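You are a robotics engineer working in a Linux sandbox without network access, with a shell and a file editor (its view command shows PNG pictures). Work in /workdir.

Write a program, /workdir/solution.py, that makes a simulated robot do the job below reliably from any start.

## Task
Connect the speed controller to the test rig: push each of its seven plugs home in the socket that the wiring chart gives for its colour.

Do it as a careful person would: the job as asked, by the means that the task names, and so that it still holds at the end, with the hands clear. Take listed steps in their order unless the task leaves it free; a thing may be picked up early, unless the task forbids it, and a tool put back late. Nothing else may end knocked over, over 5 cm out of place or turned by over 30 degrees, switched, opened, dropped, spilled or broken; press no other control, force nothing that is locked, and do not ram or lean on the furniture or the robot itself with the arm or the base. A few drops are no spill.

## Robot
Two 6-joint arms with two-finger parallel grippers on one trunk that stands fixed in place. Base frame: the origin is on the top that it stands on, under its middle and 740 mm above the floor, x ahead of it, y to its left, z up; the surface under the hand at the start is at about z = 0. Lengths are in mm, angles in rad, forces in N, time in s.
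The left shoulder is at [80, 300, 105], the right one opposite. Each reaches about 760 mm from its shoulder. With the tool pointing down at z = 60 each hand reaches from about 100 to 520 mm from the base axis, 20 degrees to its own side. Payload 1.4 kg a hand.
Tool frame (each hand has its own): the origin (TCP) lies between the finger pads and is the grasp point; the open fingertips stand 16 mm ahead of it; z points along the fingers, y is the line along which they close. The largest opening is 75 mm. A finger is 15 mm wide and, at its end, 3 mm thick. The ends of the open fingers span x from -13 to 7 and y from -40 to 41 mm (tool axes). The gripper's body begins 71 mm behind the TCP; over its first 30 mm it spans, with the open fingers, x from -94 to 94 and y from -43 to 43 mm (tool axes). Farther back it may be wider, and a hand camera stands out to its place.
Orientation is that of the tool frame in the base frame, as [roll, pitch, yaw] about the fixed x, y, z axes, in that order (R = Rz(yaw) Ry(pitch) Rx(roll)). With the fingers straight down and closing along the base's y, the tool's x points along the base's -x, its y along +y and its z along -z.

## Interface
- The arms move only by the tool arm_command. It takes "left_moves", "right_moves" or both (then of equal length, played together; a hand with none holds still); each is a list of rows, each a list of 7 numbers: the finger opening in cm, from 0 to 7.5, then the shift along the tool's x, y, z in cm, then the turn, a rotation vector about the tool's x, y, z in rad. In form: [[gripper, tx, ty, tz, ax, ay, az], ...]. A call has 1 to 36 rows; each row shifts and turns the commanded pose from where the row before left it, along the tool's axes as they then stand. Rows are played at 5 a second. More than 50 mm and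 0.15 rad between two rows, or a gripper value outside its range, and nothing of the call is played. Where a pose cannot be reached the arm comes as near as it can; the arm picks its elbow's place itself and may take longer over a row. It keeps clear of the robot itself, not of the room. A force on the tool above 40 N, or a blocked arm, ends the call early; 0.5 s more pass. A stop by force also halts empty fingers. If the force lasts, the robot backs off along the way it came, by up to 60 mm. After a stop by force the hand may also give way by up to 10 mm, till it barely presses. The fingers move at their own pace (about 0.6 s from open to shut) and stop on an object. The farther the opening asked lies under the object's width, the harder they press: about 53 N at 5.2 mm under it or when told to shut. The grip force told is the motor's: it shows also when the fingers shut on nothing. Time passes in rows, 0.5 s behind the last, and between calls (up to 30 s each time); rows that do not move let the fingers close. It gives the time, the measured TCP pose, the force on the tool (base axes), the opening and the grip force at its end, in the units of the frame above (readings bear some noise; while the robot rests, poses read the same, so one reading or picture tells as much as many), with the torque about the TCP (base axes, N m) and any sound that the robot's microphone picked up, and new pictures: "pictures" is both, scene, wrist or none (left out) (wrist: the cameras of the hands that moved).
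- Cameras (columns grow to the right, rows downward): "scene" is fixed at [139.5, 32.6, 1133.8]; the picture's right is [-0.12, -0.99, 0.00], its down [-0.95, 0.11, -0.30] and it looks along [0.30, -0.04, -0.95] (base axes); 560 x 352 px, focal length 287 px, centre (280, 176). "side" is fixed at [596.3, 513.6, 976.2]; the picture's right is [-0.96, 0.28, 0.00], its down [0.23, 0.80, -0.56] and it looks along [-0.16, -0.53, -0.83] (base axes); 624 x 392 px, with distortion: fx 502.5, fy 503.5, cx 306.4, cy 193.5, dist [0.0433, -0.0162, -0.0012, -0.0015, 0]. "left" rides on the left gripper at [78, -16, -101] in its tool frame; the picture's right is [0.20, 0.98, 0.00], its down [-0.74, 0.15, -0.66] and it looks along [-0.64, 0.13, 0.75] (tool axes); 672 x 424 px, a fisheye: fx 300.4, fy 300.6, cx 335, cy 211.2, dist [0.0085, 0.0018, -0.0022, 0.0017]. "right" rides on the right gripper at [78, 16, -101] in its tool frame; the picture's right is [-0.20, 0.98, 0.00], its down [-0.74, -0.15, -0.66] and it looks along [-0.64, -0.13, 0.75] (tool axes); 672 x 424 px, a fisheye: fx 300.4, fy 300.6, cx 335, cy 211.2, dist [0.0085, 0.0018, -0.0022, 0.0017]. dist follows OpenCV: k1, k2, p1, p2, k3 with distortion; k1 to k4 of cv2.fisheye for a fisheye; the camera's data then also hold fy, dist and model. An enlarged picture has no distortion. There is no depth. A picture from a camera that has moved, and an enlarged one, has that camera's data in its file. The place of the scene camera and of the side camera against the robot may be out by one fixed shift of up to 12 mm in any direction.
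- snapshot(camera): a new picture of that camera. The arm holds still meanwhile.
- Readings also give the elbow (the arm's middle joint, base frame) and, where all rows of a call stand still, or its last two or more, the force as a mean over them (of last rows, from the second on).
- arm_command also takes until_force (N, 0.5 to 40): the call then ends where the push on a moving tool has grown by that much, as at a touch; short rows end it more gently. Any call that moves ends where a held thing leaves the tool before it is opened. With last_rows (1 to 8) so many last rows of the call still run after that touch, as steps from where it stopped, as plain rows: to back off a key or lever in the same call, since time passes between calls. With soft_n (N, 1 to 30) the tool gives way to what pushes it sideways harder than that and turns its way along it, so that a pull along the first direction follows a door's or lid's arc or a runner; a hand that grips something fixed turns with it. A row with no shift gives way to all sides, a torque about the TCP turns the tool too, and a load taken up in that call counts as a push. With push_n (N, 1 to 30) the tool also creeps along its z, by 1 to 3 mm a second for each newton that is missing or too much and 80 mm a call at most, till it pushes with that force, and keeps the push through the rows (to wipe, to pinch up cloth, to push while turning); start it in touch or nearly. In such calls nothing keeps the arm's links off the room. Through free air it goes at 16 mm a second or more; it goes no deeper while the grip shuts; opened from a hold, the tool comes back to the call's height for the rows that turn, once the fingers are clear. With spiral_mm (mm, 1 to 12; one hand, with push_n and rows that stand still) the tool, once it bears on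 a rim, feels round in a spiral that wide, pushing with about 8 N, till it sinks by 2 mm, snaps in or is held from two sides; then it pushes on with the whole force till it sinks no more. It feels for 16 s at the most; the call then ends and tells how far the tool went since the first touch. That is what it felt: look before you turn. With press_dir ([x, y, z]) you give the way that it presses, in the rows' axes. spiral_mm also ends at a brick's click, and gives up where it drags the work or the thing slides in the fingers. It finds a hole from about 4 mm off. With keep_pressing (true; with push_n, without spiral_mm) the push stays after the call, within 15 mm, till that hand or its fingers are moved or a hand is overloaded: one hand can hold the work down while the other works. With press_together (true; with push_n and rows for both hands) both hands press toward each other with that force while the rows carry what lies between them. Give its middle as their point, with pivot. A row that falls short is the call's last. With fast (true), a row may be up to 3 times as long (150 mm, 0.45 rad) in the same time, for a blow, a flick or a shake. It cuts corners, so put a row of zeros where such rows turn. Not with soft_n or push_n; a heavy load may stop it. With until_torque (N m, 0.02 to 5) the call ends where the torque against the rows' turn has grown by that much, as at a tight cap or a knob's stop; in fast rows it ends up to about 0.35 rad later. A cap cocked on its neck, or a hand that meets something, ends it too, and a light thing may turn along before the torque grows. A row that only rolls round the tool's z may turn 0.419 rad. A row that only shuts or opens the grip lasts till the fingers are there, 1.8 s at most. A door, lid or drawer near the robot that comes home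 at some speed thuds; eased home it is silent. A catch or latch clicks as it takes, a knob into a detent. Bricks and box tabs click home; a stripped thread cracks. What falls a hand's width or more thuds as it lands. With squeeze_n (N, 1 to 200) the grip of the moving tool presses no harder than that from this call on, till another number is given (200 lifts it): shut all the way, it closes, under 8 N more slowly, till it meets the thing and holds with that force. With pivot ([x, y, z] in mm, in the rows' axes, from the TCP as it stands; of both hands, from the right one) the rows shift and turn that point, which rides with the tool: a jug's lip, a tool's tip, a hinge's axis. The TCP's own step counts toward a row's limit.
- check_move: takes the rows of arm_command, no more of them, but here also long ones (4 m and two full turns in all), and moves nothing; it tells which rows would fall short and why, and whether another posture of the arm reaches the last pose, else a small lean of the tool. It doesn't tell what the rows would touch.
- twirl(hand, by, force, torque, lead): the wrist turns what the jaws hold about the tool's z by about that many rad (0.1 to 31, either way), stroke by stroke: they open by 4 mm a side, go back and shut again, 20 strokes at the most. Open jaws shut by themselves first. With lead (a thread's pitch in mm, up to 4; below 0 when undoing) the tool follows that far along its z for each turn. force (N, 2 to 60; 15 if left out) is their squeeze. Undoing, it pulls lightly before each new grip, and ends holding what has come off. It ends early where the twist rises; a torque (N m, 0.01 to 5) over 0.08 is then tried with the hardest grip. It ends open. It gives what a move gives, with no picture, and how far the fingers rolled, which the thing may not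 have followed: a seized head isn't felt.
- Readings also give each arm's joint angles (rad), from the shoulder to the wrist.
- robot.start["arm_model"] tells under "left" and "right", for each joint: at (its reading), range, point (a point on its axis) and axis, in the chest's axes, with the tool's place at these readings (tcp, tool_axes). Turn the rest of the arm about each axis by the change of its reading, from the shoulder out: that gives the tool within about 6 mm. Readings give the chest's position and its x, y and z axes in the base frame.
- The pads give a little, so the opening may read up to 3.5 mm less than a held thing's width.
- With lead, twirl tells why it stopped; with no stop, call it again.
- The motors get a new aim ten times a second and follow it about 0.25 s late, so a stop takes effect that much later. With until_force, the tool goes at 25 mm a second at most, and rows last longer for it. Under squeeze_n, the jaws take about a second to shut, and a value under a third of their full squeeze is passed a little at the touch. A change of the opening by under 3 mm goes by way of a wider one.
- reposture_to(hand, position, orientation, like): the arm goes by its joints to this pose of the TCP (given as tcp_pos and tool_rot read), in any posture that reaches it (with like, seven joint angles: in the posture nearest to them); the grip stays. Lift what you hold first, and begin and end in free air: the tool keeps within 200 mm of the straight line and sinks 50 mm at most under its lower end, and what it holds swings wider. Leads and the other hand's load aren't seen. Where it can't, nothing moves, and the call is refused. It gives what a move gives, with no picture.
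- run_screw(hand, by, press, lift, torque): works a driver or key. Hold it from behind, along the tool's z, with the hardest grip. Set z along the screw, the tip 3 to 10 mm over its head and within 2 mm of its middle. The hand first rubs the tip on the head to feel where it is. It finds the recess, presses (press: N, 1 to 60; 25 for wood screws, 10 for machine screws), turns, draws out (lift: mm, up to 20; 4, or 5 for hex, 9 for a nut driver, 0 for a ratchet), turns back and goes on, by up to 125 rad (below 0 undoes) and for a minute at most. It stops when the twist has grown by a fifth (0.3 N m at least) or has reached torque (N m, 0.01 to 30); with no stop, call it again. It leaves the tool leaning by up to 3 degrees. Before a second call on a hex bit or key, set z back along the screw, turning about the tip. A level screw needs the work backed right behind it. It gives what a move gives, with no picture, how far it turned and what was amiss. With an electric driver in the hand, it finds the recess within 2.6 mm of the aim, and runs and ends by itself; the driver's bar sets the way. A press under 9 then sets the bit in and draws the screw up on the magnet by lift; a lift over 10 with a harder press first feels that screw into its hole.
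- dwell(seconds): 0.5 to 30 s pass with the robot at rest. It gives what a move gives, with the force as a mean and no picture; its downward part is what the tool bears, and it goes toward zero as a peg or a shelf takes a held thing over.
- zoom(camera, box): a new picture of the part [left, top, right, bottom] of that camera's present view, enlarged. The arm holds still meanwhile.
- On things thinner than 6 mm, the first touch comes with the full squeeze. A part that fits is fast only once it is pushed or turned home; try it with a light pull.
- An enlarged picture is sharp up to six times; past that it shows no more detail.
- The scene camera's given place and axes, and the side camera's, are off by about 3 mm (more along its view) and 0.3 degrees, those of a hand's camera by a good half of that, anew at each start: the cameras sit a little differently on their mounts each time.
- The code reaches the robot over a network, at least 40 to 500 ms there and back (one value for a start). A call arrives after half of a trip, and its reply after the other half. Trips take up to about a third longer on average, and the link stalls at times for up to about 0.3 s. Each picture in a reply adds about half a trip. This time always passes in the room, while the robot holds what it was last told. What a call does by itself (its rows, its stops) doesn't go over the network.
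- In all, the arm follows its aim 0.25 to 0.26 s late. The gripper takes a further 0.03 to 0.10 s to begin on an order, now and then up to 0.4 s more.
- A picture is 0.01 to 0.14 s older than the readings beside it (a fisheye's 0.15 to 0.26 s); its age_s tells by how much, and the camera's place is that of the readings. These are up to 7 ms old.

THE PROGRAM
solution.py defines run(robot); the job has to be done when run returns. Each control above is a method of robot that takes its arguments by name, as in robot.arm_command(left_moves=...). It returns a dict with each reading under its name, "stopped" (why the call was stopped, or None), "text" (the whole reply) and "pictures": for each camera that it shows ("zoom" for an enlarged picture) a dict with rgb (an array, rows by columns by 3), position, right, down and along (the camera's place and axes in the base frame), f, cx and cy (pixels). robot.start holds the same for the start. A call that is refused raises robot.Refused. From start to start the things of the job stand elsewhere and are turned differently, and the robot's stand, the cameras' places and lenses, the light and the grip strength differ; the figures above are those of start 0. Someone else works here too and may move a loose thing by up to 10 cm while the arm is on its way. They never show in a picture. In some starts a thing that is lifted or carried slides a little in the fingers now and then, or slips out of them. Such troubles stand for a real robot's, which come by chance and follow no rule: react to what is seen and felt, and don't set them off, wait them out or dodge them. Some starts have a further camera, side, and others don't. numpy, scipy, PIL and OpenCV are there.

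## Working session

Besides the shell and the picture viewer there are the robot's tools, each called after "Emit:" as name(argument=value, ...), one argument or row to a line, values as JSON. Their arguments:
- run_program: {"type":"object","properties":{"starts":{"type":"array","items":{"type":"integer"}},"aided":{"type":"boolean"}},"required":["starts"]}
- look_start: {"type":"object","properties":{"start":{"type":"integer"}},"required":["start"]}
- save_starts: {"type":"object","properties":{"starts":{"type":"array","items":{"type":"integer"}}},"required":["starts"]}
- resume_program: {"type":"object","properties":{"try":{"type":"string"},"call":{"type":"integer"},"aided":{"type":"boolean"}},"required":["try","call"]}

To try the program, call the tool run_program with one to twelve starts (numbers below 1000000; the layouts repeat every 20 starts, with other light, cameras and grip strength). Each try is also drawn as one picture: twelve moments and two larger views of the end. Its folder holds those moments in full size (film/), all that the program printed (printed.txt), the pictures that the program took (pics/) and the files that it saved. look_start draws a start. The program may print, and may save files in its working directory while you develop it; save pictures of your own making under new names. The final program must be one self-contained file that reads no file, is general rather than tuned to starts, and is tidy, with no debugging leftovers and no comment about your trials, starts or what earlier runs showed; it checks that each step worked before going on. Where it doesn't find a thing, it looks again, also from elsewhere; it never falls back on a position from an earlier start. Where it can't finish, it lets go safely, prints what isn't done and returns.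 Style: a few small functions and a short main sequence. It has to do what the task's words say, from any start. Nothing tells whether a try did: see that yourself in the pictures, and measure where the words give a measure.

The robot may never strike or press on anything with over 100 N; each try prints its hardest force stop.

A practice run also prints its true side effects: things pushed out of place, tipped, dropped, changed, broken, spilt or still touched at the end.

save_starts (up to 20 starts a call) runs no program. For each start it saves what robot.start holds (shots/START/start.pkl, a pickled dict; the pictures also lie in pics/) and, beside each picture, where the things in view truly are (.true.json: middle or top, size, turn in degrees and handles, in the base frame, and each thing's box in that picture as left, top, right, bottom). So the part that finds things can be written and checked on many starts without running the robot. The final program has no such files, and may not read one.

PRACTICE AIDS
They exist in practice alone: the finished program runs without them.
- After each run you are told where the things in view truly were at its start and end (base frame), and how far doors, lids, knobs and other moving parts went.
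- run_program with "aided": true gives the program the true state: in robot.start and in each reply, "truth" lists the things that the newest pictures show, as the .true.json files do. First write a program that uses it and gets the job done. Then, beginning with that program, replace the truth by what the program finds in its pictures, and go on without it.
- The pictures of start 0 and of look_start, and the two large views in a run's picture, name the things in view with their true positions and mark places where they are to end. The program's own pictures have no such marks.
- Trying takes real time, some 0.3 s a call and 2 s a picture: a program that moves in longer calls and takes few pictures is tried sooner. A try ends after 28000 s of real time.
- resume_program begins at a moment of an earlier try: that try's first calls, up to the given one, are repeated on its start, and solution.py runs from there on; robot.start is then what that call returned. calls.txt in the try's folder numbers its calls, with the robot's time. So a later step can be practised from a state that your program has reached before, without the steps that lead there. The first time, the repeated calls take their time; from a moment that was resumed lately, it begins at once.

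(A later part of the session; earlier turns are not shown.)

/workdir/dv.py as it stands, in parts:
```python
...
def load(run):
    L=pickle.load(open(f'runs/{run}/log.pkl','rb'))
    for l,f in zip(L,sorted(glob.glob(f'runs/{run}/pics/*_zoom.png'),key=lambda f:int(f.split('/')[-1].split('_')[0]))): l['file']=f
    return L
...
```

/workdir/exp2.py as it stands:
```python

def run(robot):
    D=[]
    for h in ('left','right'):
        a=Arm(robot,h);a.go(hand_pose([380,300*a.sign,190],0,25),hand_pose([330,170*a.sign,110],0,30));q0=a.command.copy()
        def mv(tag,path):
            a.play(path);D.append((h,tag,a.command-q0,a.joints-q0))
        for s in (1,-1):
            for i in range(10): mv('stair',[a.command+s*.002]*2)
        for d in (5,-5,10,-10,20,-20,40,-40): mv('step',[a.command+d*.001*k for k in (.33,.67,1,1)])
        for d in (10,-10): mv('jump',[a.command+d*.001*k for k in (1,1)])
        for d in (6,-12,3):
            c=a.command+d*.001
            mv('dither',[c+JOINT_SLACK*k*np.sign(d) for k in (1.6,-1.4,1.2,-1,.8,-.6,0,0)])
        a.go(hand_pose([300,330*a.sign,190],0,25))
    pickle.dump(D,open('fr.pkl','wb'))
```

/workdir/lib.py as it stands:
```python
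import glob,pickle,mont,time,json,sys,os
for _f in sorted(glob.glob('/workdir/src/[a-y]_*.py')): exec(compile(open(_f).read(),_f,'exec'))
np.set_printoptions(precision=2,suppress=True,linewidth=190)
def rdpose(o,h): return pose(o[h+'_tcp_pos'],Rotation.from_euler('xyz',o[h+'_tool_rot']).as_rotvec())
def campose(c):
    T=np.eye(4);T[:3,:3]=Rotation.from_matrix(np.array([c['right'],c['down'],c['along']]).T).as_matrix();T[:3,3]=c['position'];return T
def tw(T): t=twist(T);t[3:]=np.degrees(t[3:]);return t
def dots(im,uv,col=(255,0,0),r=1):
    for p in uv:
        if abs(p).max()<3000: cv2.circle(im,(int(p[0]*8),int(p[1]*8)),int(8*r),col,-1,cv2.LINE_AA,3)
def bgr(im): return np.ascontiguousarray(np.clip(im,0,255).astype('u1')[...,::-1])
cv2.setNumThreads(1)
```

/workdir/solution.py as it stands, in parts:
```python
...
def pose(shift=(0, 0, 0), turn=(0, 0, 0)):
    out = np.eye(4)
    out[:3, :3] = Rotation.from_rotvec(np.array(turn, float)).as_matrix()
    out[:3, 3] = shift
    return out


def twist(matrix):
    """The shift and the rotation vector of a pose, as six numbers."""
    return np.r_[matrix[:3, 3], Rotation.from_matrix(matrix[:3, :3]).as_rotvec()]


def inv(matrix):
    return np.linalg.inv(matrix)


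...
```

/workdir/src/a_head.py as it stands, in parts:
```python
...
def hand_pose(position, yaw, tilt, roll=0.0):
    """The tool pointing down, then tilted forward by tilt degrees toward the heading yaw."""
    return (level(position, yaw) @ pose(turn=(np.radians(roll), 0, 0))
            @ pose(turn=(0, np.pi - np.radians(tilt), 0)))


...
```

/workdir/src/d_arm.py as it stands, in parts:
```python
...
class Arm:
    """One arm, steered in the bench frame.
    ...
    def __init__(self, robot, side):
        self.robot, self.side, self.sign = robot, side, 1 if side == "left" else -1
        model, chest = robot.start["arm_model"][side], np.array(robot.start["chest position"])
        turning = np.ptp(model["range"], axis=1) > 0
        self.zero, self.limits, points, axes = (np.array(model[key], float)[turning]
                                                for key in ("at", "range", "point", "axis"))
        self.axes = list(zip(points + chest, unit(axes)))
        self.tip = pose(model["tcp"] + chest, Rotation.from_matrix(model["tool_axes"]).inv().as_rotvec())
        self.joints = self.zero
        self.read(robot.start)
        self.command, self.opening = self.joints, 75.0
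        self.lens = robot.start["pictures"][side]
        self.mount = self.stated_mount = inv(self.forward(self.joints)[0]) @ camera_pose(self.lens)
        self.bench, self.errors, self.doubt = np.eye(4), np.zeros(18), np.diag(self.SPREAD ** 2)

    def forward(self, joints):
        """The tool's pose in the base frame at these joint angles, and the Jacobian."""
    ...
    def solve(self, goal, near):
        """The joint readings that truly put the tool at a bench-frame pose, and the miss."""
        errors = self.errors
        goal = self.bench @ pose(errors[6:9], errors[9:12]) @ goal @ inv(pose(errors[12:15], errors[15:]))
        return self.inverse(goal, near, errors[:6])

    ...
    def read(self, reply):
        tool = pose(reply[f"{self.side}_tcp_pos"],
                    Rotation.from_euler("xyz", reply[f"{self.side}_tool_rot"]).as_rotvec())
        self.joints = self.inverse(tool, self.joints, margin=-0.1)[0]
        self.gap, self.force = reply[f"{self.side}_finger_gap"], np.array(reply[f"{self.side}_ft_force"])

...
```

Emit:
run_program(
  starts=[2,6],
)

```text
start 2: the program ran to its end; ended at 91 s after 70 calls; force stops 0; side effects: none; picture: runs/008_start2/film.png
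truly, at the start (base frame, mm): green loom lead middle [326.0, -43.0, 4.0]; green loom plug middle [371.0, 41.0, 8.0], turned -3.0 degrees; purple loom lead middle [337.0, -98.0, 4.0]; purple loom plug middle [441.0, -76.0, 8.0], turned 0.0 degrees; yellow loom lead middle [297.0, -112.0, 4.0]; yellow loom plug middle [429.0, -180.0, 8.0], turned -85.0 degrees; orange loom lead middle [281.0, -142.0, 4.0]; orange loom plug middle [426.0, -225.0, 8.0], turned -85.0 degrees; blue loom lead middle [308.0, 205.0, 4.0]; blue loom plug middle [355.0, 140.0, 8.0], turned -179.0 degrees; red loom lead middle [317.0, 240.0, 4.0]; red loom plug middle [409.0, 184.0, 8.0], turned -180.0 degrees; white loom lead middle [276.0, 268.0, 4.0]; white loom plug middle [423.0, 311.0, 8.0], turned -98.0 degrees; scrap tray middle [335.0, 530.0, 13.0], turned -93.0 degrees; brass thumb nut middle [285.0, 712.0, 110.0], turned -90.0 degrees
truly, at the end (base frame, mm): green loom lead middle [326.0, -43.0, 4.0]; green loom plug middle [371.0, 41.0, 8.0], turned -3.0 degrees; purple loom lead middle [337.0, -98.0, 4.0]; purple loom plug middle [441.0, -76.0, 8.0], turned 0.0 degrees; yellow loom lead middle [297.0, -112.0, 4.0]; yellow loom plug middle [429.0, -180.0, 8.0], turned -85.0 degrees; orange loom lead middle [281.0, -142.0, 4.0]; orange loom plug middle [426.0, -225.0, 8.0], turned -85.0 degrees; blue loom lead middle [308.0, 205.0, 4.0]; blue loom plug middle [355.0, 140.0, 8.0], turned -179.0 degrees; red loom lead middle [317.0, 240.0, 4.0]; red loom plug middle [409.0, 184.0, 8.0], turned -180.0 degrees; white loom lead middle [276.0, 268.0, 4.0]; white loom plug middle [423.0, 311.0, 8.0], turned -98.0 degrees; scrap tray middle [335.0, 530.0, 13.0], turned -93.0 degrees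; brass thumb nut middle [285.0, 712.0, 110.0], turned -90.0 degrees
cpu 1 s, robot 90 s, calls 70, pictures 0

start 6: the program ran to its end; ended at 107 s after 70 calls; force stops 0; side effects: none; picture: runs/008_start6/film.png
truly, at the start (base frame, mm): green loom lead middle [319.0, -137.0, 4.0]; green loom plug middle [346.0, -47.0, 8.0], turned -3.0 degrees; purple loom lead middle [344.0, -174.0, 4.0]; purple loom plug middle [443.0, -112.0, 8.0], turned 3.0 degrees; yellow loom lead middle [282.0, -207.0, 4.0]; yellow loom plug middle [410.0, -261.0, 8.0], turned -94.0 degrees; orange loom lead middle [258.0, -239.0, 4.0]; orange loom plug middle [391.0, -315.0, 8.0], turned -94.0 degrees; blue loom lead middle [312.0, 98.0, 4.0]; blue loom plug middle [351.0, 23.0, 8.0], turned -180.0 degrees; red loom lead middle [336.0, 132.0, 4.0]; red loom plug middle [453.0, 75.0, 8.0], turned -174.0 degrees; white loom lead middle [262.0, 178.0, 4.0]; white loom plug middle [398.0, 263.0, 8.0], turned -85.0 degrees; scrap tray middle [335.0, 430.0, 13.0], turned -93.0 degrees; motor end cover middle [285.0, 650.0, 92.0], turned -90.0 degrees
truly, at the end (base frame, mm): green loom lead middle [319.0, -137.0, 4.0]; green loom plug middle [346.0, -47.0, 8.0], turned -3.0 degrees; purple loom lead middle [344.0, -174.0, 4.0]; purple loom plug middle [443.0, -112.0, 8.0], turned 3.0 degrees; yellow loom lead middle [282.0, -207.0, 4.0]; yellow loom plug middle [410.0, -261.0, 8.0], turned -94.0 degrees; orange loom lead middle [258.0, -239.0, 4.0]; orange loom plug middle [391.0, -315.0, 8.0], turned -94.0 degrees; blue loom lead middle [312.0, 98.0, 4.0]; blue loom plug middle [351.0, 23.0, 8.0], turned -180.0 degrees; red loom lead middle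 [336.0, 132.0, 4.0]; red loom plug middle [453.0, 75.0, 8.0], turned -174.0 degrees; white loom lead middle [262.0, 178.0, 4.0]; white loom plug middle [398.0, 263.0, 8.0], turned -85.0 degrees; scrap tray middle [335.0, 430.0, 13.0], turned -93.0 degrees; motor end cover middle [285.0, 650.0, 92.0], turned -90.0 degrees
cpu 1 s, robot 107 s, calls 70, pictures 0
```

```bash
cd /workdir && python - <<'EOF'
import pickle,numpy as np
np.set_printoptions(precision=1,suppress=True,linewidth=200,floatmode='fixed')
A=pickle.load(open('runs/008_start2/fr.pkl','rb'));B=pickle.load(open('runs/008_start6/fr.pkl','rb'))
n=len(A)//2
f=lambda d:' '.join('%5.1f'%x for x in (d[2]-d[3])*1000)
for i in range(n): print('%-6s %5.0f'%(A[i][1],A[i][2][0]*1000),'|',f(A[i]),'|',f(A[n+i]),'|',f(B[i]),'|',f(B[n+i]))
EOF
```

```text
stair      2 |  -0.6   6.0  -7.8  -0.1  -0.0  -2.1 |   4.4   6.0  -3.5   2.8   7.7   6.6 |   0.3   3.2   0.5  -0.9   1.4   0.7 |   0.4   3.1  -1.0  -0.1   8.6   2.3
stair      4 |   2.1   7.8  -9.2   0.9  -0.3   0.3 |   1.8   8.7  -1.9   3.5   7.6   4.3 |   0.4   2.3   0.4  -0.9   3.5   1.0 |   0.1   1.1   2.2  -3.8  -1.3  -1.8
stair      6 |   3.4  -0.2  -5.7   0.0   0.1   0.6 |  -6.1   1.6   4.8  -6.5  -1.3  -8.2 |   2.1   4.6  -0.5   0.1   2.7   1.9 |   0.8   2.6  -1.7   1.0   0.7   0.2
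stair      8 |   5.4   1.7  -4.0   2.4   2.1   2.6 |  -3.5   6.3  -5.4   2.3   2.3  -4.5 |   2.7   7.6  -2.7   4.5   5.4   4.2 |   2.2   3.8  -1.0  -0.5   2.9   2.0
stair     10 |   1.4   4.2  -6.9   4.4  -2.0   2.6 |  -0.1   0.5   1.4  -2.5   5.4  -2.0 |   1.5   8.0  -0.7   2.2   5.2   1.9 |   2.9   4.8  -2.4   4.2   6.1   4.1
stair     12 |   4.8  -0.7  -3.0  -1.6  -0.0  -1.7 |  -1.5   3.3  -0.8   2.5   2.4  -1.3 |   1.3   2.4  -0.7  -0.4   2.2   4.6 |   3.4   4.3  -0.6   3.2   6.1   4.3
stair     14 |   4.6  -1.3  -0.0  -1.7  -0.7  -0.9 |  -1.2   3.0   0.3   0.1   5.4  -0.0 |   0.3   2.9  -1.3  -2.3   0.6  -2.4 |   4.8   7.0  -3.1   6.1   9.2   6.8
stair     16 |   6.5   2.1  -4.7   3.7   2.1   2.4 |   0.2   3.7  -0.7   3.6   6.3   0.7 |   1.8   5.2   0.1  -5.2   1.5  -0.3 |   0.7   8.7  -1.7   6.0   1.6   0.9
stair     18 |   6.4  -3.5  -2.3   0.0   1.9   3.8 |  -3.1   6.4  -1.0  -0.1   1.6   0.7 |   1.9   6.5   1.4  -1.1   4.9   1.0 |   0.1   6.3   0.7   0.8   2.1   3.2
stair     20 |   7.1  -1.1  -1.7   2.8   3.4   4.6 |  -5.4   6.7  -4.0   4.4   4.5  -0.4 |   0.7   8.0  -4.0   3.8   4.1   2.5 |   1.8   6.5  -5.4   3.7   2.7   4.5
stair     18 |   5.9  -3.2  -1.3  -1.4   1.7   3.3 |  -7.1   5.0  -5.8   2.1   2.7  -2.1 |  -0.8  -1.1   0.8  -5.2   1.6  -0.8 |  -0.2   3.4  -4.1  -0.5   0.7   2.5
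stair     16 |   6.5  -5.8  -0.5  -3.1   0.0   0.7 | -10.3   1.2  -3.2   1.5  -2.0  -5.9 |   0.5  -2.9  -0.3  -5.5   4.6  -0.9 |   0.6   3.7  -4.5  -2.0   0.3   0.5
stair     14 |   3.0  -8.6   4.5 -10.7  -0.9  -0.7 |  -8.8  -0.3  -5.4  -0.0  -2.7  -4.6 |  -0.4  -0.4  -3.4  -4.7   1.1  -0.4 |  -1.9   1.0  -5.1  -4.8  -1.9  -2.0
stair     12 |   2.1  -4.3   2.2  -9.0  -2.5  -1.2 |  -6.0   2.1  -8.7   3.9   0.9  -4.5 |  -1.2  -0.9   0.0  -4.5   0.9  -1.0 |  -2.0   2.8  -5.2   2.3  -4.5  -2.2
stair     10 |  -0.2  -2.5  -0.9  -5.1  -5.7  -3.1 |  -7.3  -0.8  -9.5   4.4   0.1  -5.2 |   2.1  -1.4   0.2  -5.8   4.7   0.2 |  -2.8   0.3  -5.2  -1.2  -6.5  -4.1
stair      8 |   2.1  -4.1   0.7  -5.2  -3.1  -4.2 |  -6.3  -1.5 -10.7   2.8   2.5  -6.6 |  -3.9  -1.2  -2.1  -3.6  -3.1  -4.8 |  -2.7  -2.5   1.2  -6.6  -7.1  -4.9
stair      6 |   4.3  -6.7   1.1  -7.9  -3.3  -2.2 |  -9.6   2.6  -6.7   0.9  -0.6  -8.5 |  -2.0  -2.6  -1.3  -6.4  -0.3  -5.3 |  -4.9  -2.3  -1.6  -7.2  -8.4  -6.4
stair      4 |   2.4  -5.6  -2.4  -3.4  -5.4  -3.0 | -10.9  -0.1  -1.5  -4.3  -2.8 -10.8 |  -3.6  -6.6   1.2  -8.7  -4.8  -5.6 |   2.5   3.5  -2.9  -1.5   4.7   3.9
stair      2 |   2.6  -7.0   0.5  -6.0  -2.5  -4.6 | -13.3  -0.3  -4.6  -1.4  -5.0 -12.6 |   0.3  -1.8   1.6  -8.0   0.5  -8.3 |   1.0   2.2  -3.5  -4.9   3.8   0.8
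stair      0 |   1.5  -7.1  -0.4  -4.1  -6.9  -6.7 | -11.2  -1.3  -4.2  -3.4  -0.9 -13.8 |  -2.3  -2.7  -0.5  -1.7   0.5  -1.4 |  -1.4   1.3  -1.8  -4.2   0.7  -0.7
step       5 |   6.1  -3.1  -0.2  -3.1  -0.6   0.9 | -10.6   0.6   0.5  -3.7  -1.2  -8.6 |  -1.3   1.9   2.8  -3.2   0.2  -1.1 |   2.3   3.8  -1.1   2.0   6.1   4.5
step       0 |   7.6  -8.3   0.5  -2.4  -6.4  -1.1 |  -5.8  -0.9  -2.9  -1.4   1.5  -9.9 |  -0.5  -3.6   2.6  -6.7  -0.6  -2.4 |  -1.5  -2.0  -1.7  -3.2   1.1  -2.2
step      10 |  10.2  -2.7   1.7   5.5   3.2   5.0 |   0.8   2.6  -0.8   4.9   7.9   0.6 |   0.7   4.9   0.3   1.1   1.2   4.8 |  -0.9   3.4  -0.3   2.3  -0.5   1.4
step       0 |   3.3  -6.3  -0.9  -2.6  -7.9  -2.9 |  -6.0  -0.7  -7.8   2.8   0.6  -8.4 |  -3.5   0.4  -3.9  -1.0  -3.2  -1.4 |  -4.1  -2.5  -1.1  -5.5  -5.4  -5.9
step      20 |  10.9  -5.8   1.0   1.0   0.8   1.6 |  -4.2   6.8   2.9   1.1   2.9  -2.8 |   4.5   2.8   3.9   1.2   8.6   2.4 |   2.4   6.3   1.0   0.9   4.9   0.5
step       0 |  -0.1  -7.8  -6.8  -2.7  -8.9  -5.2 |  -9.1  -1.0  -1.1  -7.7   1.5  -6.0 |  -1.4  -2.9   0.1  -6.2  -2.7  -5.3 |  -3.5  -2.5  -5.9  -1.7  -2.8  -2.8
step      40 |  11.0   2.7   2.2  -1.2   5.4   8.4 |  -3.6   8.6   4.8  -4.8   5.9  -4.4 |  -1.2   1.1   5.5  -4.8  -1.1  -4.2 |   3.7   5.6   0.8   5.3   6.5   7.3
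step       0 |   5.8 -11.5  -0.2  -1.7  -1.8   2.8 |  -6.8  -1.7  -2.5  -6.0  -3.4 -10.3 |  -0.9  -2.1  -2.8  -4.8  -4.3  -5.0 |  -2.2   3.8  -6.0   1.1   0.8  -0.4
jump      10 |  10.8  -2.2   3.5   2.6   4.3   2.6 |  -1.9   3.5   3.4  -2.9   3.2  -2.5 |   1.1   4.5   3.4  -1.4   1.9   0.8 |   1.2   4.2  -2.8   6.4   4.1  -1.4
jump       0 |   5.9 -10.5   1.5  -5.3  -3.5   2.7 |  -5.0  -3.0  -3.0   3.1   1.5  -0.7 |  -0.1  -3.6  -1.7  -6.3   3.2   1.5 |  -2.2  -4.2   1.1  -5.2   2.6  -1.3
dither     6 |   5.0  -1.7  -0.4  -4.3  -0.9   0.2 |  -2.6  -0.1   1.0   2.1   4.6  -4.3 |  -0.0   2.9  -1.5   0.1  -0.0  -1.6 |   0.8   1.2  -1.3   2.1   0.6   1.9
dither    -6 |   4.7  -1.6  -1.1  -5.3  -2.4   0.8 |  -2.8  -0.4  -1.3   4.0   2.3  -5.9 |   0.6   2.4  -0.6  -4.1   3.0   1.8 |   0.6   2.8  -2.7  -0.2   0.6   0.7
dither    -3 |   6.4  -3.1  -2.7   4.1  -0.4   2.8 |  -6.8  -2.5  -0.3   1.5   1.3  -6.1 |  -0.7  -2.0   1.7   0.2   1.8  -1.4 |   0.1  -1.5   0.6   0.8   1.6  -1.6
```

View /workdir/v/a.png

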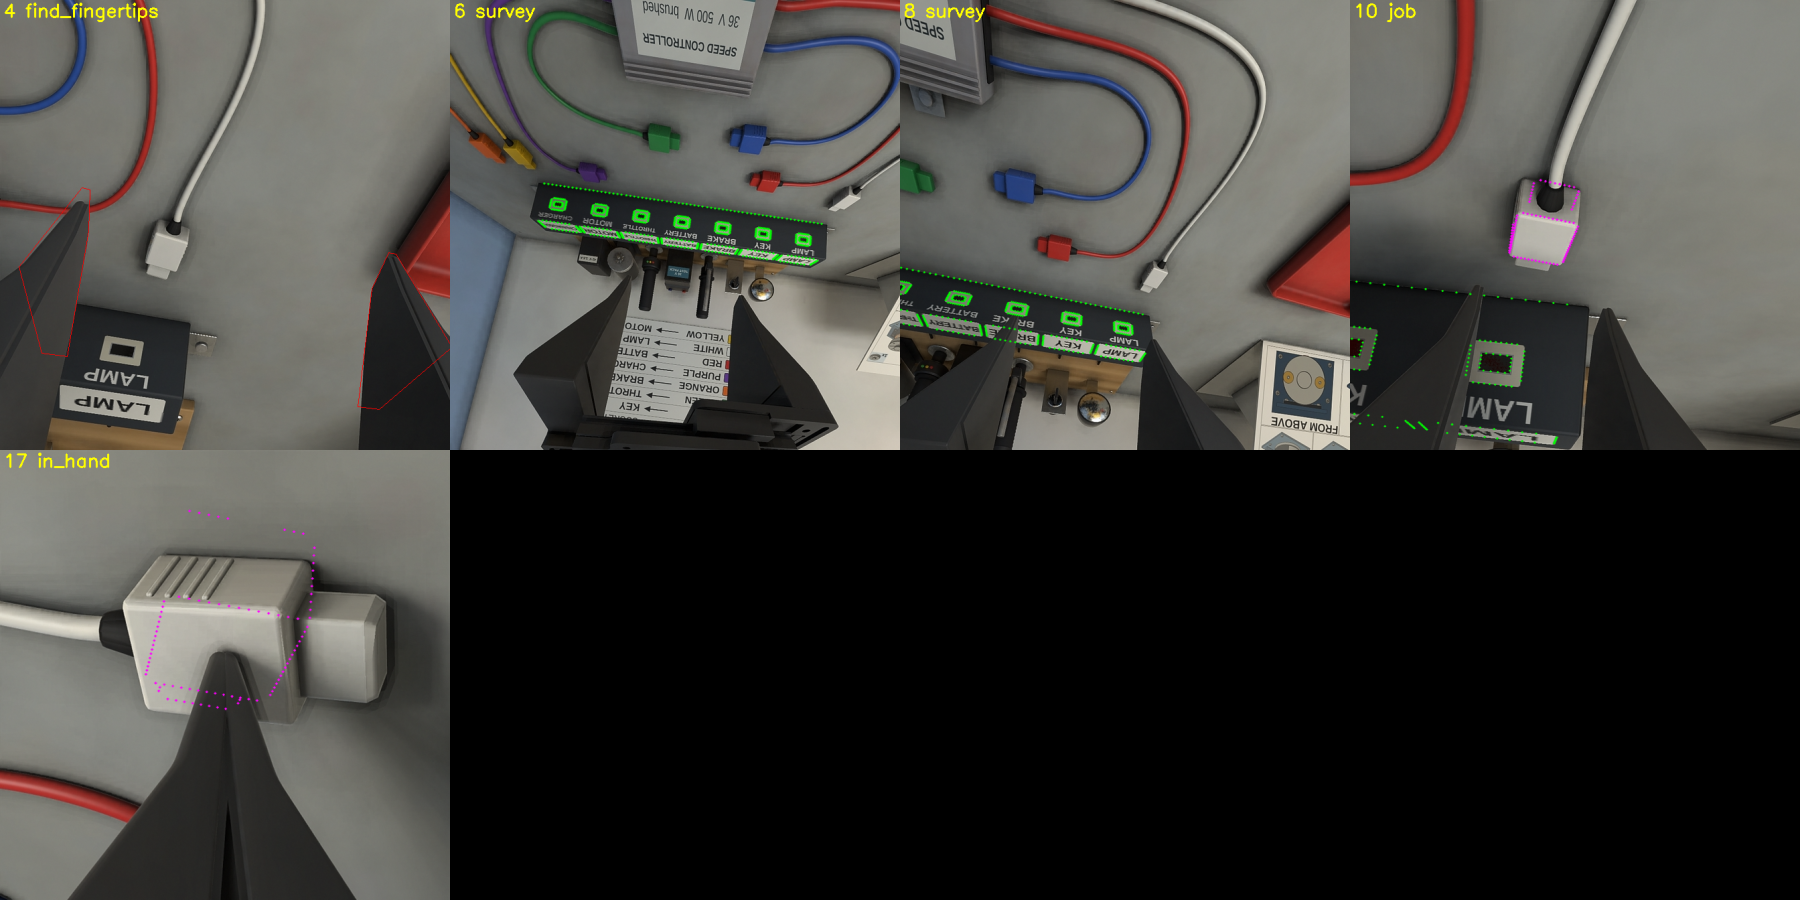

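```bash
cd /workdir && python - <<'EOF'
from lib import *
np.set_printoptions(precision=1,suppress=True,linewidth=200,floatmode='fixed')
out=[]
for st in (2,6):
    class R: start=pickle.load(open(f'shots/{st}/start.pkl','rb'))
    A=pickle.load(open(f'runs/008_start{st}/fr.pkl','rb'));n=len(A)//2
    for k,h in enumerate(('left','right')):
        a=Arm(R,h);q=a.solve(hand_pose([330,170*a.sign,110],0,30),a.joints)[0];J=a.forward(q)[1]
        out.append([(J@(d[2]-d[3]))*[1,1,1,1e3,1e3,1e3] for d in A[k*n:k*n+n]]);print(J@np.ones(6)*.002)
for i in range(n): print('%-6s %4.0f'%(A[i][1],A[i][2][0]*1000),'|',' | '.join(' '.join('%5.1f'%x for x in o[i]) for o in out))
EOF
```

```text
[-0.9  0.2 -1.3  0.0  0.0  0.0]
[-0.9 -0.2 -1.3 -0.0  0.0 -0.0]
[-0.9  0.2 -1.3  0.0  0.0  0.0]
[-0.9 -0.2 -1.3 -0.0  0.0 -0.0]
stair     2 |   1.8  -0.8   0.8   0.1  -1.6  -1.2 |   0.2   0.5  -0.6  -5.3   1.1  -4.7 |   0.1   0.1  -1.0   2.1   1.9   0.9 |   0.8  -0.9  -0.4  -6.5  -2.1  -5.5
stair     4 |   1.6  -1.7   0.7  -0.7  -0.3  -1.9 |   0.1  -0.6  -1.9  -8.8   5.4  -5.3 |   0.3   0.3  -0.7   3.1   0.1   2.1 |   0.2   0.3  -0.8   0.4   0.1   2.2
stair     6 |   0.8  -1.6   1.9  -3.1  -5.1  -2.8 |   1.0  -1.7  -1.5  -3.0   0.5   1.6 |   0.0  -0.3  -1.1   3.2   2.4   0.7 |   0.1   0.2  -0.3  -1.4   1.4   0.4
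stair     8 |  -0.1  -1.5   0.7   0.4  -0.8  -2.1 |   1.4  -1.0  -0.1  -5.7   1.8  -0.6 |  -0.2   0.0  -1.5   6.8   5.7   3.3 |   0.3   0.5  -0.6  -2.4   0.7  -0.8
stair    10 |   0.3  -1.2   0.7  -2.0   2.4  -0.1 |   0.6  -0.8  -0.3  -4.9  -2.9  -0.8 |  -0.1   0.4  -2.1   7.8   5.9   2.5 |  -0.2  -0.1  -0.7  -5.9   3.0  -3.4
stair    12 |   0.3  -1.8   1.3  -1.8  -4.5  -6.3 |   0.1  -1.0  -0.8  -5.0   3.3  -1.4 |   0.2  -0.4  -0.4   0.1   0.1   3.7 |  -0.5  -0.1  -1.1  -6.0   3.2  -3.1
stair    14 |  -0.3  -1.5   0.5  -1.7  -2.3  -5.7 |   0.5  -1.2  -0.8  -5.9   0.6  -3.6 |   0.8  -0.4  -0.2   1.3  -0.9  -2.2 |  -0.4  -0.1  -1.2  -8.7   4.5  -5.3
stair    16 |  -0.4  -1.7   0.7   1.0   0.0  -3.5 |  -0.1  -1.2  -0.9  -7.8   2.8  -3.3 |   0.9  -0.9  -1.1   1.3  -0.6  -1.5 |  -0.8  -0.5  -2.3  -7.3  10.5  -0.8
stair    18 |  -0.2  -1.9   1.7  -3.2  -5.8  -2.2 |   0.8  -0.9  -1.4  -3.6   3.9  -4.4 |   0.1   0.2  -2.1   6.6   3.7   1.2 |  -0.1  -0.3  -2.0  -3.9   5.8  -3.5
stair    20 |  -0.9  -1.5   0.7   0.4  -1.5  -1.6 |   1.1  -2.1  -0.8  -7.3   4.1  -7.1 |   0.4   0.2  -1.1   5.9   4.9   3.3 |   0.4   0.6  -0.3  -2.2   3.0  -3.3
stair    18 |  -0.1  -1.8   1.4  -3.2  -5.8  -2.2 |   2.0  -1.9   0.4  -3.7  -0.2  -6.5 |   1.1  -0.0   0.5  -1.1  -5.5   0.8 |   1.1   0.5   0.4   1.3  -1.3  -2.7
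stair    16 |  -0.1  -2.2   2.0  -5.0  -8.1  -5.9 |   1.6  -2.5   0.6  -1.1   0.4  -4.2 |   1.4  -0.1   1.4  -0.4  -9.6   0.8 |   1.4   0.9   0.6   1.4  -2.6   0.0
stair    14 |   0.7  -1.6   1.7  -7.7 -12.4  -4.0 |   2.1  -1.5   1.8   2.6  -3.7  -3.6 |   1.8  -0.7   1.6  -3.2  -7.8   0.5 |   2.2   0.9   1.7   4.9  -6.9   0.6
stair    12 |   0.9  -1.7   1.1  -7.0  -8.6  -4.3 |   2.0  -1.3   2.0  -1.6  -2.8  -2.5 |   1.1  -0.0   0.6  -1.5  -5.0   0.7 |   0.6   0.4   0.7   2.5   1.9   2.0
stair    10 |   0.8  -1.3   1.3  -7.1  -4.9  -5.0 |   2.1  -1.5   3.0   0.3  -5.1  -2.8 |   1.2  -0.5   0.8   0.0  -8.1   0.1 |   1.3   0.8   1.6   6.0  -2.4   3.6
stair     8 |   0.4  -1.4   1.2  -4.6  -6.0  -7.1 |   2.8  -1.3   3.7  -0.5  -9.3  -1.7 |   1.5   0.1   1.2  -3.4  -4.6  -1.6 |   0.9   0.7   0.6   7.0  -3.6   4.7
stair     6 |   0.5  -2.3   2.0  -8.2 -10.2  -7.8 |   2.5  -2.1   1.4  -2.1  -2.5  -2.0 |   1.8  -0.2   1.6  -2.7  -8.8  -2.7 |   1.8   0.7   1.5   8.8  -5.9   4.4
stair     4 |   0.5  -2.0   2.5  -8.4  -7.5  -7.4 |   2.4  -2.3   0.8  -0.3  -3.8  -0.3 |   1.6  -0.3   2.0  -8.0 -10.1  -3.4 |   1.0   0.7   0.1  -1.3  -2.8  -3.0
stair     2 |   0.5  -1.5   2.2  -5.9  -9.7  -7.7 |   2.6  -2.7   1.5   0.7  -3.1  -0.2 |   1.2  -0.3   0.6   0.5  -7.3  -7.2 |   1.9   0.8   0.9   0.5  -7.1  -1.4
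stair     0 |   0.2  -1.6   2.3  -7.8  -7.0 -10.4 |   3.0  -2.6   1.9  -1.8  -7.3   1.1 |   0.8   0.5   1.0  -1.4  -4.5   1.3 |   1.5   0.2   0.5   1.5  -4.4  -1.1
step      5 |  -0.2  -2.1   1.1  -4.0  -5.2  -5.6 |   1.9  -2.7  -0.1  -2.1  -1.7  -2.6 |   0.2   0.4  -1.2   1.5   1.2   0.4 |   0.0  -0.2  -0.7  -4.8   1.3  -4.3
step      0 |  -1.1  -3.1   2.2  -9.5  -5.9 -11.4 |   1.8  -1.7   1.3  -3.5  -5.3   2.1 |   0.8  -0.3   0.6  -3.1  -6.5  -1.9 |   1.3  -0.1   1.3   1.5  -6.4  -0.1
step     10 |  -2.6  -1.6  -0.1   2.3   2.5  -4.5 |  -0.3  -1.4  -0.6  -9.2   2.2  -3.3 |  -0.3  -0.1  -1.5   1.7   4.9   4.0 |  -0.3  -0.3  -1.0  -1.6   4.9  -1.9
step      0 |  -0.3  -2.3   2.1  -9.5  -5.0  -9.4 |   2.0  -1.4   2.5  -1.8  -5.3   1.1 |   1.3  -0.1   1.1  -4.0  -2.5   0.8 |   1.5   0.2   1.4   5.8  -5.5   3.5
step     20 |  -1.8  -2.6   1.3  -2.1  -3.7  -9.1 |  -0.1  -2.2  -2.8  -9.1   8.0  -3.0 |  -1.0   0.6  -2.0   9.3   3.0   1.4 |  -0.3  -0.3  -2.0  -7.6   4.9  -0.3
step      0 |   1.4  -2.2   4.4 -12.9 -11.0  -8.4 |   3.1  -1.9   1.2   0.8  -9.2  -4.6 |   1.2  -0.5   1.2  -4.0  -6.5  -4.4 |   1.9   0.3   2.7   5.8  -7.4   0.3
step     40 |  -1.3  -2.4  -1.3   1.9   0.8  -1.3 |   0.8  -2.1  -3.5 -11.1   4.8  -2.5 |  -0.2   0.5  -1.8   2.2   2.1  -2.9 |  -1.2  -0.4  -2.1  -7.3   7.3  -5.5
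step      0 |  -0.5  -2.1   3.4  -9.5 -10.9  -4.2 |   2.4  -0.8   1.7   2.6  -7.3   3.6 |   1.4  -1.1   1.8  -5.7  -6.5  -5.4 |   1.5  -0.1   0.8  -0.2  -1.4  -2.2
jump     10 |  -2.4  -1.6  -0.6   4.0   1.5  -6.7 |   0.3  -1.2  -1.8  -5.8   2.1  -1.3 |  -0.5   0.2  -2.2   4.3   4.8   0.5 |  -0.5  -0.7  -0.6  -7.8   4.9   0.6
jump      0 |  -0.3  -2.6   2.8 -11.2 -10.9  -5.2 |   0.8  -1.6   1.6  -0.0  -3.2  -5.1 |   1.9  -0.5   2.1  -4.0 -11.4   2.8 |   1.3  -0.6   1.2   1.5  -8.4  -2.3
dither    6 |   0.2  -2.0   0.9  -4.0  -5.1  -5.3 |   0.0  -2.0  -0.4  -7.3   0.6  -1.0 |   0.3  -0.1  -0.3   1.5   1.3  -1.3 |  -0.2   0.1  -0.1  -0.5   1.4  -1.1
dither   -6 |   0.5  -2.4   1.1  -6.2  -5.8  -5.1 |   0.0  -1.6   0.3  -5.9   0.9   1.3 |   1.1  -0.3  -0.1   0.3  -3.4   2.4 |   0.6   0.5   0.1  -0.1  -0.3  -0.3
dither   -3 |  -1.1  -1.8   1.4  -2.6  -1.3  -4.2 |   0.7  -2.4   0.7  -3.5  -1.7  -2.1 |  -0.2   0.8   0.0   2.1  -0.9   0.3 |  -0.2  -0.4   0.2  -1.9  -0.8   0.8
```

```bash
cd /workdir && python - <<'EOF'
s=open('src/d_arm.py').read()
a=s.index("        tool = pose(reply[f");b=s.index("        self.gap, self.force")
s=s[:a]+'''        self.joints = np.array(reply[f"{self.side}_joint angles"])[self.turning]
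        self.reply = reply
'''+s[b:]
s=s.replace("        turning = np.ptp","        self.turning = np.ptp").replace("float)[turning]","float)[self.turning]").replace("        self.joints = self.zero\n","")
open('src/d_arm.py','w').write(s)
s=open('exp2.py').read()
s=s.replace("a.joints-q0))","a.joints-q0,twist(inv(a.forward(a.joints)[0])@pose(a.reply[h+'_tcp_pos'],Rotation.from_euler('xyz',a.reply[h+'_tool_rot']).as_rotvec()))))")
s=s.replace("for h in ('left','right'):","for h in ('right',):")
open('exp2.py','w').write(s)
EOF
cat src/[a-y]_*.py exp2.py src/z_dev.py > solution.py
```

```text
(no output)
```

Emit:
run_program(
  starts=[2,6],
)

```text
start 2: the program ran to its end; ended at 45 s after 35 calls; force stops 0; side effects: none; picture: runs/009_start2/film.png
truly, at the start (base frame, mm): green loom lead middle [326.0, -43.0, 4.0]; green loom plug middle [371.0, 41.0, 8.0], turned -3.0 degrees; purple loom lead middle [337.0, -98.0, 4.0]; purple loom plug middle [441.0, -76.0, 8.0], turned 0.0 degrees; yellow loom lead middle [297.0, -112.0, 4.0]; yellow loom plug middle [429.0, -180.0, 8.0], turned -85.0 degrees; orange loom lead middle [281.0, -142.0, 4.0]; orange loom plug middle [426.0, -225.0, 8.0], turned -85.0 degrees; blue loom lead middle [308.0, 205.0, 4.0]; blue loom plug middle [355.0, 140.0, 8.0], turned -179.0 degrees; red loom lead middle [317.0, 240.0, 4.0]; red loom plug middle [409.0, 184.0, 8.0], turned -180.0 degrees; white loom lead middle [276.0, 268.0, 4.0]; white loom plug middle [423.0, 311.0, 8.0], turned -98.0 degrees; scrap tray middle [335.0, 530.0, 13.0], turned -93.0 degrees; brass thumb nut middle [285.0, 712.0, 110.0], turned -90.0 degrees
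truly, at the end (base frame, mm): green loom lead middle [326.0, -43.0, 4.0]; green loom plug middle [371.0, 41.0, 8.0], turned -3.0 degrees; purple loom lead middle [337.0, -98.0, 4.0]; purple loom plug middle [441.0, -76.0, 8.0], turned 0.0 degrees; yellow loom lead middle [297.0, -112.0, 4.0]; yellow loom plug middle [429.0, -180.0, 8.0], turned -85.0 degrees; orange loom lead middle [281.0, -142.0, 4.0]; orange loom plug middle [426.0, -225.0, 8.0], turned -85.0 degrees; blue loom lead middle [308.0, 205.0, 4.0]; blue loom plug middle [355.0, 140.0, 8.0], turned -179.0 degrees; red loom lead middle [317.0, 240.0, 4.0]; red loom plug middle [409.0, 184.0, 8.0], turned -180.0 degrees; white loom lead middle [276.0, 268.0, 4.0]; white loom plug middle [423.0, 311.0, 8.0], turned -98.0 degrees; scrap tray middle [335.0, 530.0, 13.0], turned -93.0 degrees; brass thumb nut middle [285.0, 712.0, 110.0], turned -90.0 degrees
cpu 0 s, robot 45 s, calls 35, pictures 0

start 6: the program ran to its end; ended at 53 s after 35 calls; force stops 0; side effects: none; picture: runs/009_start6/film.png
truly, at the start (base frame, mm): green loom lead middle [319.0, -137.0, 4.0]; green loom plug middle [346.0, -47.0, 8.0], turned -3.0 degrees; purple loom lead middle [344.0, -174.0, 4.0]; purple loom plug middle [443.0, -112.0, 8.0], turned 3.0 degrees; yellow loom lead middle [282.0, -207.0, 4.0]; yellow loom plug middle [410.0, -261.0, 8.0], turned -94.0 degrees; orange loom lead middle [258.0, -239.0, 4.0]; orange loom plug middle [391.0, -315.0, 8.0], turned -94.0 degrees; blue loom lead middle [312.0, 98.0, 4.0]; blue loom plug middle [351.0, 23.0, 8.0], turned -180.0 degrees; red loom lead middle [336.0, 132.0, 4.0]; red loom plug middle [453.0, 75.0, 8.0], turned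 -174.0 degrees; white loom lead middle [262.0, 178.0, 4.0]; white loom plug middle [398.0, 263.0, 8.0], turned -85.0 degrees; scrap tray middle [335.0, 430.0, 13.0], turned -93.0 degrees; motor end cover middle [285.0, 650.0, 92.0], turned -90.0 degrees
truly, at the end (base frame, mm): green loom lead middle [319.0, -137.0, 4.0]; green loom plug middle [346.0, -47.0, 8.0], turned -3.0 degrees; purple loom lead middle [344.0, -174.0, 4.0]; purple loom plug middle [443.0, -112.0, 8.0], turned 3.0 degrees; yellow loom lead middle [282.0, -207.0, 4.0]; yellow loom plug middle [410.0, -261.0, 8.0], turned -94.0 degrees; orange loom lead middle [258.0, -239.0, 4.0]; orange loom plug middle [391.0, -315.0, 8.0], turned -94.0 degrees; blue loom lead middle [312.0, 98.0, 4.0]; blue loom plug middle [351.0, 23.0, 8.0], turned -180.0 degrees; red loom lead middle [336.0, 132.0, 4.0]; red loom plug middle [453.0, 75.0, 8.0], turned -174.0 degrees; white loom lead middle [262.0, 178.0, 4.0]; white loom plug middle [398.0, 263.0, 8.0], turned -85.0 degrees; scrap tray middle [335.0, 430.0, 13.0], turned -93.0 degrees; motor end cover middle [285.0, 650.0, 92.0], turned -90.0 degrees
cpu 0 s, robot 53 s, calls 35, pictures 0
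```

```bash
cd /workdir && python - <<'EOF'
import pickle,numpy as np
A=pickle.load(open('runs/009_start2/fr.pkl','rb'));B=pickle.load(open('runs/009_start6/fr.pkl','rb'))
f=lambda d:' '.join('%5.1f'%x for x in (d[2]-d[3])*1000)
g=lambda d:' '.join('%5.1f'%x for x in d[4]*[1,1,1,1e3,1e3,1e3])
for i in range(len(A)): print('%-6s %5.0f'%(A[i][1],A[i][2][0]*1000),'|',f(A[i]),'|',f(B[i]),'||',g(A[i]) if i%3==0 else '')
print(np.std([d[4] for d in A],0),np.std([d[4] for d in B],0))
EOF
```

```text
stair      2 |  -1.0   7.0  -6.0   3.0   0.0  -2.0 |  -1.0   3.0  -1.4   2.7   1.5   3.3 ||  -0.0   0.7  -0.0  -1.4   0.4   0.5
stair      4 |  -3.0   4.0  -4.0   2.0  -1.0  -2.0 |   1.0  -0.0  -1.4   1.7   3.5  -1.7 || 
stair      6 |  -1.0   6.0  -5.0   7.0   1.0   2.0 |   3.0   2.0  -3.4   4.7   5.5   0.3 || 
stair      8 |  -2.0   3.0  -3.0   7.0  -1.0   2.0 |   0.0   2.0  -1.4   3.7  -1.5   2.3 ||   0.3   0.3   0.5   1.6   1.7  -1.3
stair     10 |   1.0   3.0  -3.0   6.0   3.0   4.0 |   2.0   4.0  -4.4   7.7   2.5   6.3 || 
stair     12 |   0.0   0.0  -1.0   6.0   0.0   6.0 |   2.0   5.0  -2.4   5.7   0.5   1.3 || 
stair     14 |   4.0   0.0  -1.0   1.0   3.0   4.0 |   3.0   7.0  -0.4   5.7   1.5   1.3 ||  -0.2   0.8  -0.3  -0.2  -1.8  -0.8
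stair     16 |   4.0   2.0  -2.0   7.0   5.0   5.0 |   3.0   5.0  -0.4   0.7   3.5   3.3 || 
stair     18 |   4.0  -5.0   0.0   7.0   2.0   7.0 |   5.0   7.0  -1.4   1.7   5.5   5.3 || 
stair     20 |   4.0  -3.0  -2.0  11.0   4.0   9.0 |   3.0   9.0  -3.4   4.7   5.5   5.3 ||  -0.6   0.1  -0.1   1.0  -0.8   1.1
stair     18 |   4.0  -5.0  -2.0   7.0   2.0   8.0 |   3.0   7.0  -3.4   1.7   3.5   3.3 || 
stair     16 |   0.0  -7.0  -1.0   3.0   0.0   5.0 |   1.0   2.0  -1.4  -2.3   1.5   1.3 || 
stair     14 |   4.0  -4.0   1.0  -1.0   3.0   4.0 |   3.0   1.0  -2.4  -2.3   1.5  -0.7 ||   0.1   0.8  -0.1  -0.5  -0.3  -0.8
stair     12 |  -2.0  -6.0  -1.0  -3.0   0.0   1.0 |  -1.0  -1.0  -4.4  -3.3  -0.5  -2.7 || 
stair     10 |  -4.0  -6.0   2.0  -3.0  -2.0  -1.0 |   0.0  -3.0  -0.4  -5.3  -2.5  -2.7 || 
stair      8 |  -4.0  -8.0   2.0  -1.0  -4.0  -2.0 |  -2.0  -5.0   0.6  -7.3  -4.5  -4.7 ||   0.1   0.2   0.1   0.7   1.1  -0.0
stair      6 |  -1.0  -8.0   0.0   2.0   1.0  -4.0 |  -2.0  -1.0  -1.4  -3.3  -6.5  -6.7 || 
stair      4 |  -5.0  -8.0   1.0   0.0  -3.0  -6.0 |  -2.0  -3.0  -1.4  -5.3  -5.5   2.3 || 
stair      2 |  -3.0  -9.0   1.0   0.0  -5.0  -4.0 |  -4.0  -0.0  -3.4  -2.3  -7.5  -1.7 ||   0.0   0.7  -0.2  -1.2   1.3  -1.9
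stair      0 |   2.0  -9.0  -1.0  -1.0   0.0  -1.0 |  -3.0  -2.0  -2.4  -4.3  -7.5  -1.7 || 
step       5 |   3.0  -4.0  -1.0   8.0   5.0   2.0 |  -1.0   1.0   2.6  -1.3  -4.5   3.3 || 
step       0 |   0.0 -12.0   6.0   1.0   0.0  -3.0 |  -4.0  -2.0  -2.4  -1.3  -7.5  -1.7 ||  -0.1   0.4  -0.3  -0.5  -1.1  -0.3
step      10 |   5.0  -6.0   0.0   8.0   6.0   6.0 |  -1.0   1.0   0.6   0.7  -4.5  -4.7 || 
step       0 |  -2.0 -12.0   3.0   1.0  -2.0  -3.0 |  -6.0  -6.0  -3.4  -2.3  -9.5  -3.7 || 
step      20 |   3.0  -6.0   5.0   5.0   1.0   0.0 |   3.0   4.0   2.6   1.7   3.5   5.3 ||  -0.4   0.6  -0.2   0.2  -0.8  -0.3
step       0 |  -2.0  -5.0  -6.0   3.0  -4.0  -3.0 |  -4.0  -6.0  -2.4  -4.3  -7.5  -3.7 || 
step      40 |   2.0  -2.0   4.0   3.0   3.0   4.0 |  -1.0   5.0   2.6   3.7  -2.5   4.3 || 
step       0 |   0.0 -11.0   3.0   1.0  -5.0   1.0 |  -3.0  -7.0  -0.4  -4.3  -7.5  -1.7 ||  -0.1   0.4   0.1  -0.8  -0.6   0.8
jump      10 |   1.0  -8.0   9.0   4.0  -1.0   4.0 |   0.0   3.0   4.6   1.7   0.5   4.3 || 
jump       0 |  -2.0 -12.0   1.0   1.0  -5.0  -1.0 |  -4.0  -6.0  -2.4  -4.3  -5.5  -3.7 || 
dither     6 |   1.0  -1.0  -5.0   5.0   2.0   3.0 |   2.0   2.0  -1.4   4.7   1.5   2.3 ||  -0.2   0.3   0.4  -0.3   0.6  -0.4
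dither    -6 |  -1.0  -3.0   2.0  -1.0   1.0  -2.0 |   2.0   1.0   0.6  -1.3   0.5   2.3 || 
dither    -3 |   2.0  -3.0   1.0   9.0  -1.0   1.0 |   3.0   2.0  -5.4   6.7   3.5   3.3 || 
[0.27989882 0.22517922 0.22502305 0.00095391 0.00111655 0.0011738 ] [0.28032256 0.22474727 0.21863448 0.00107689 0.00118253 0.00085875]
```

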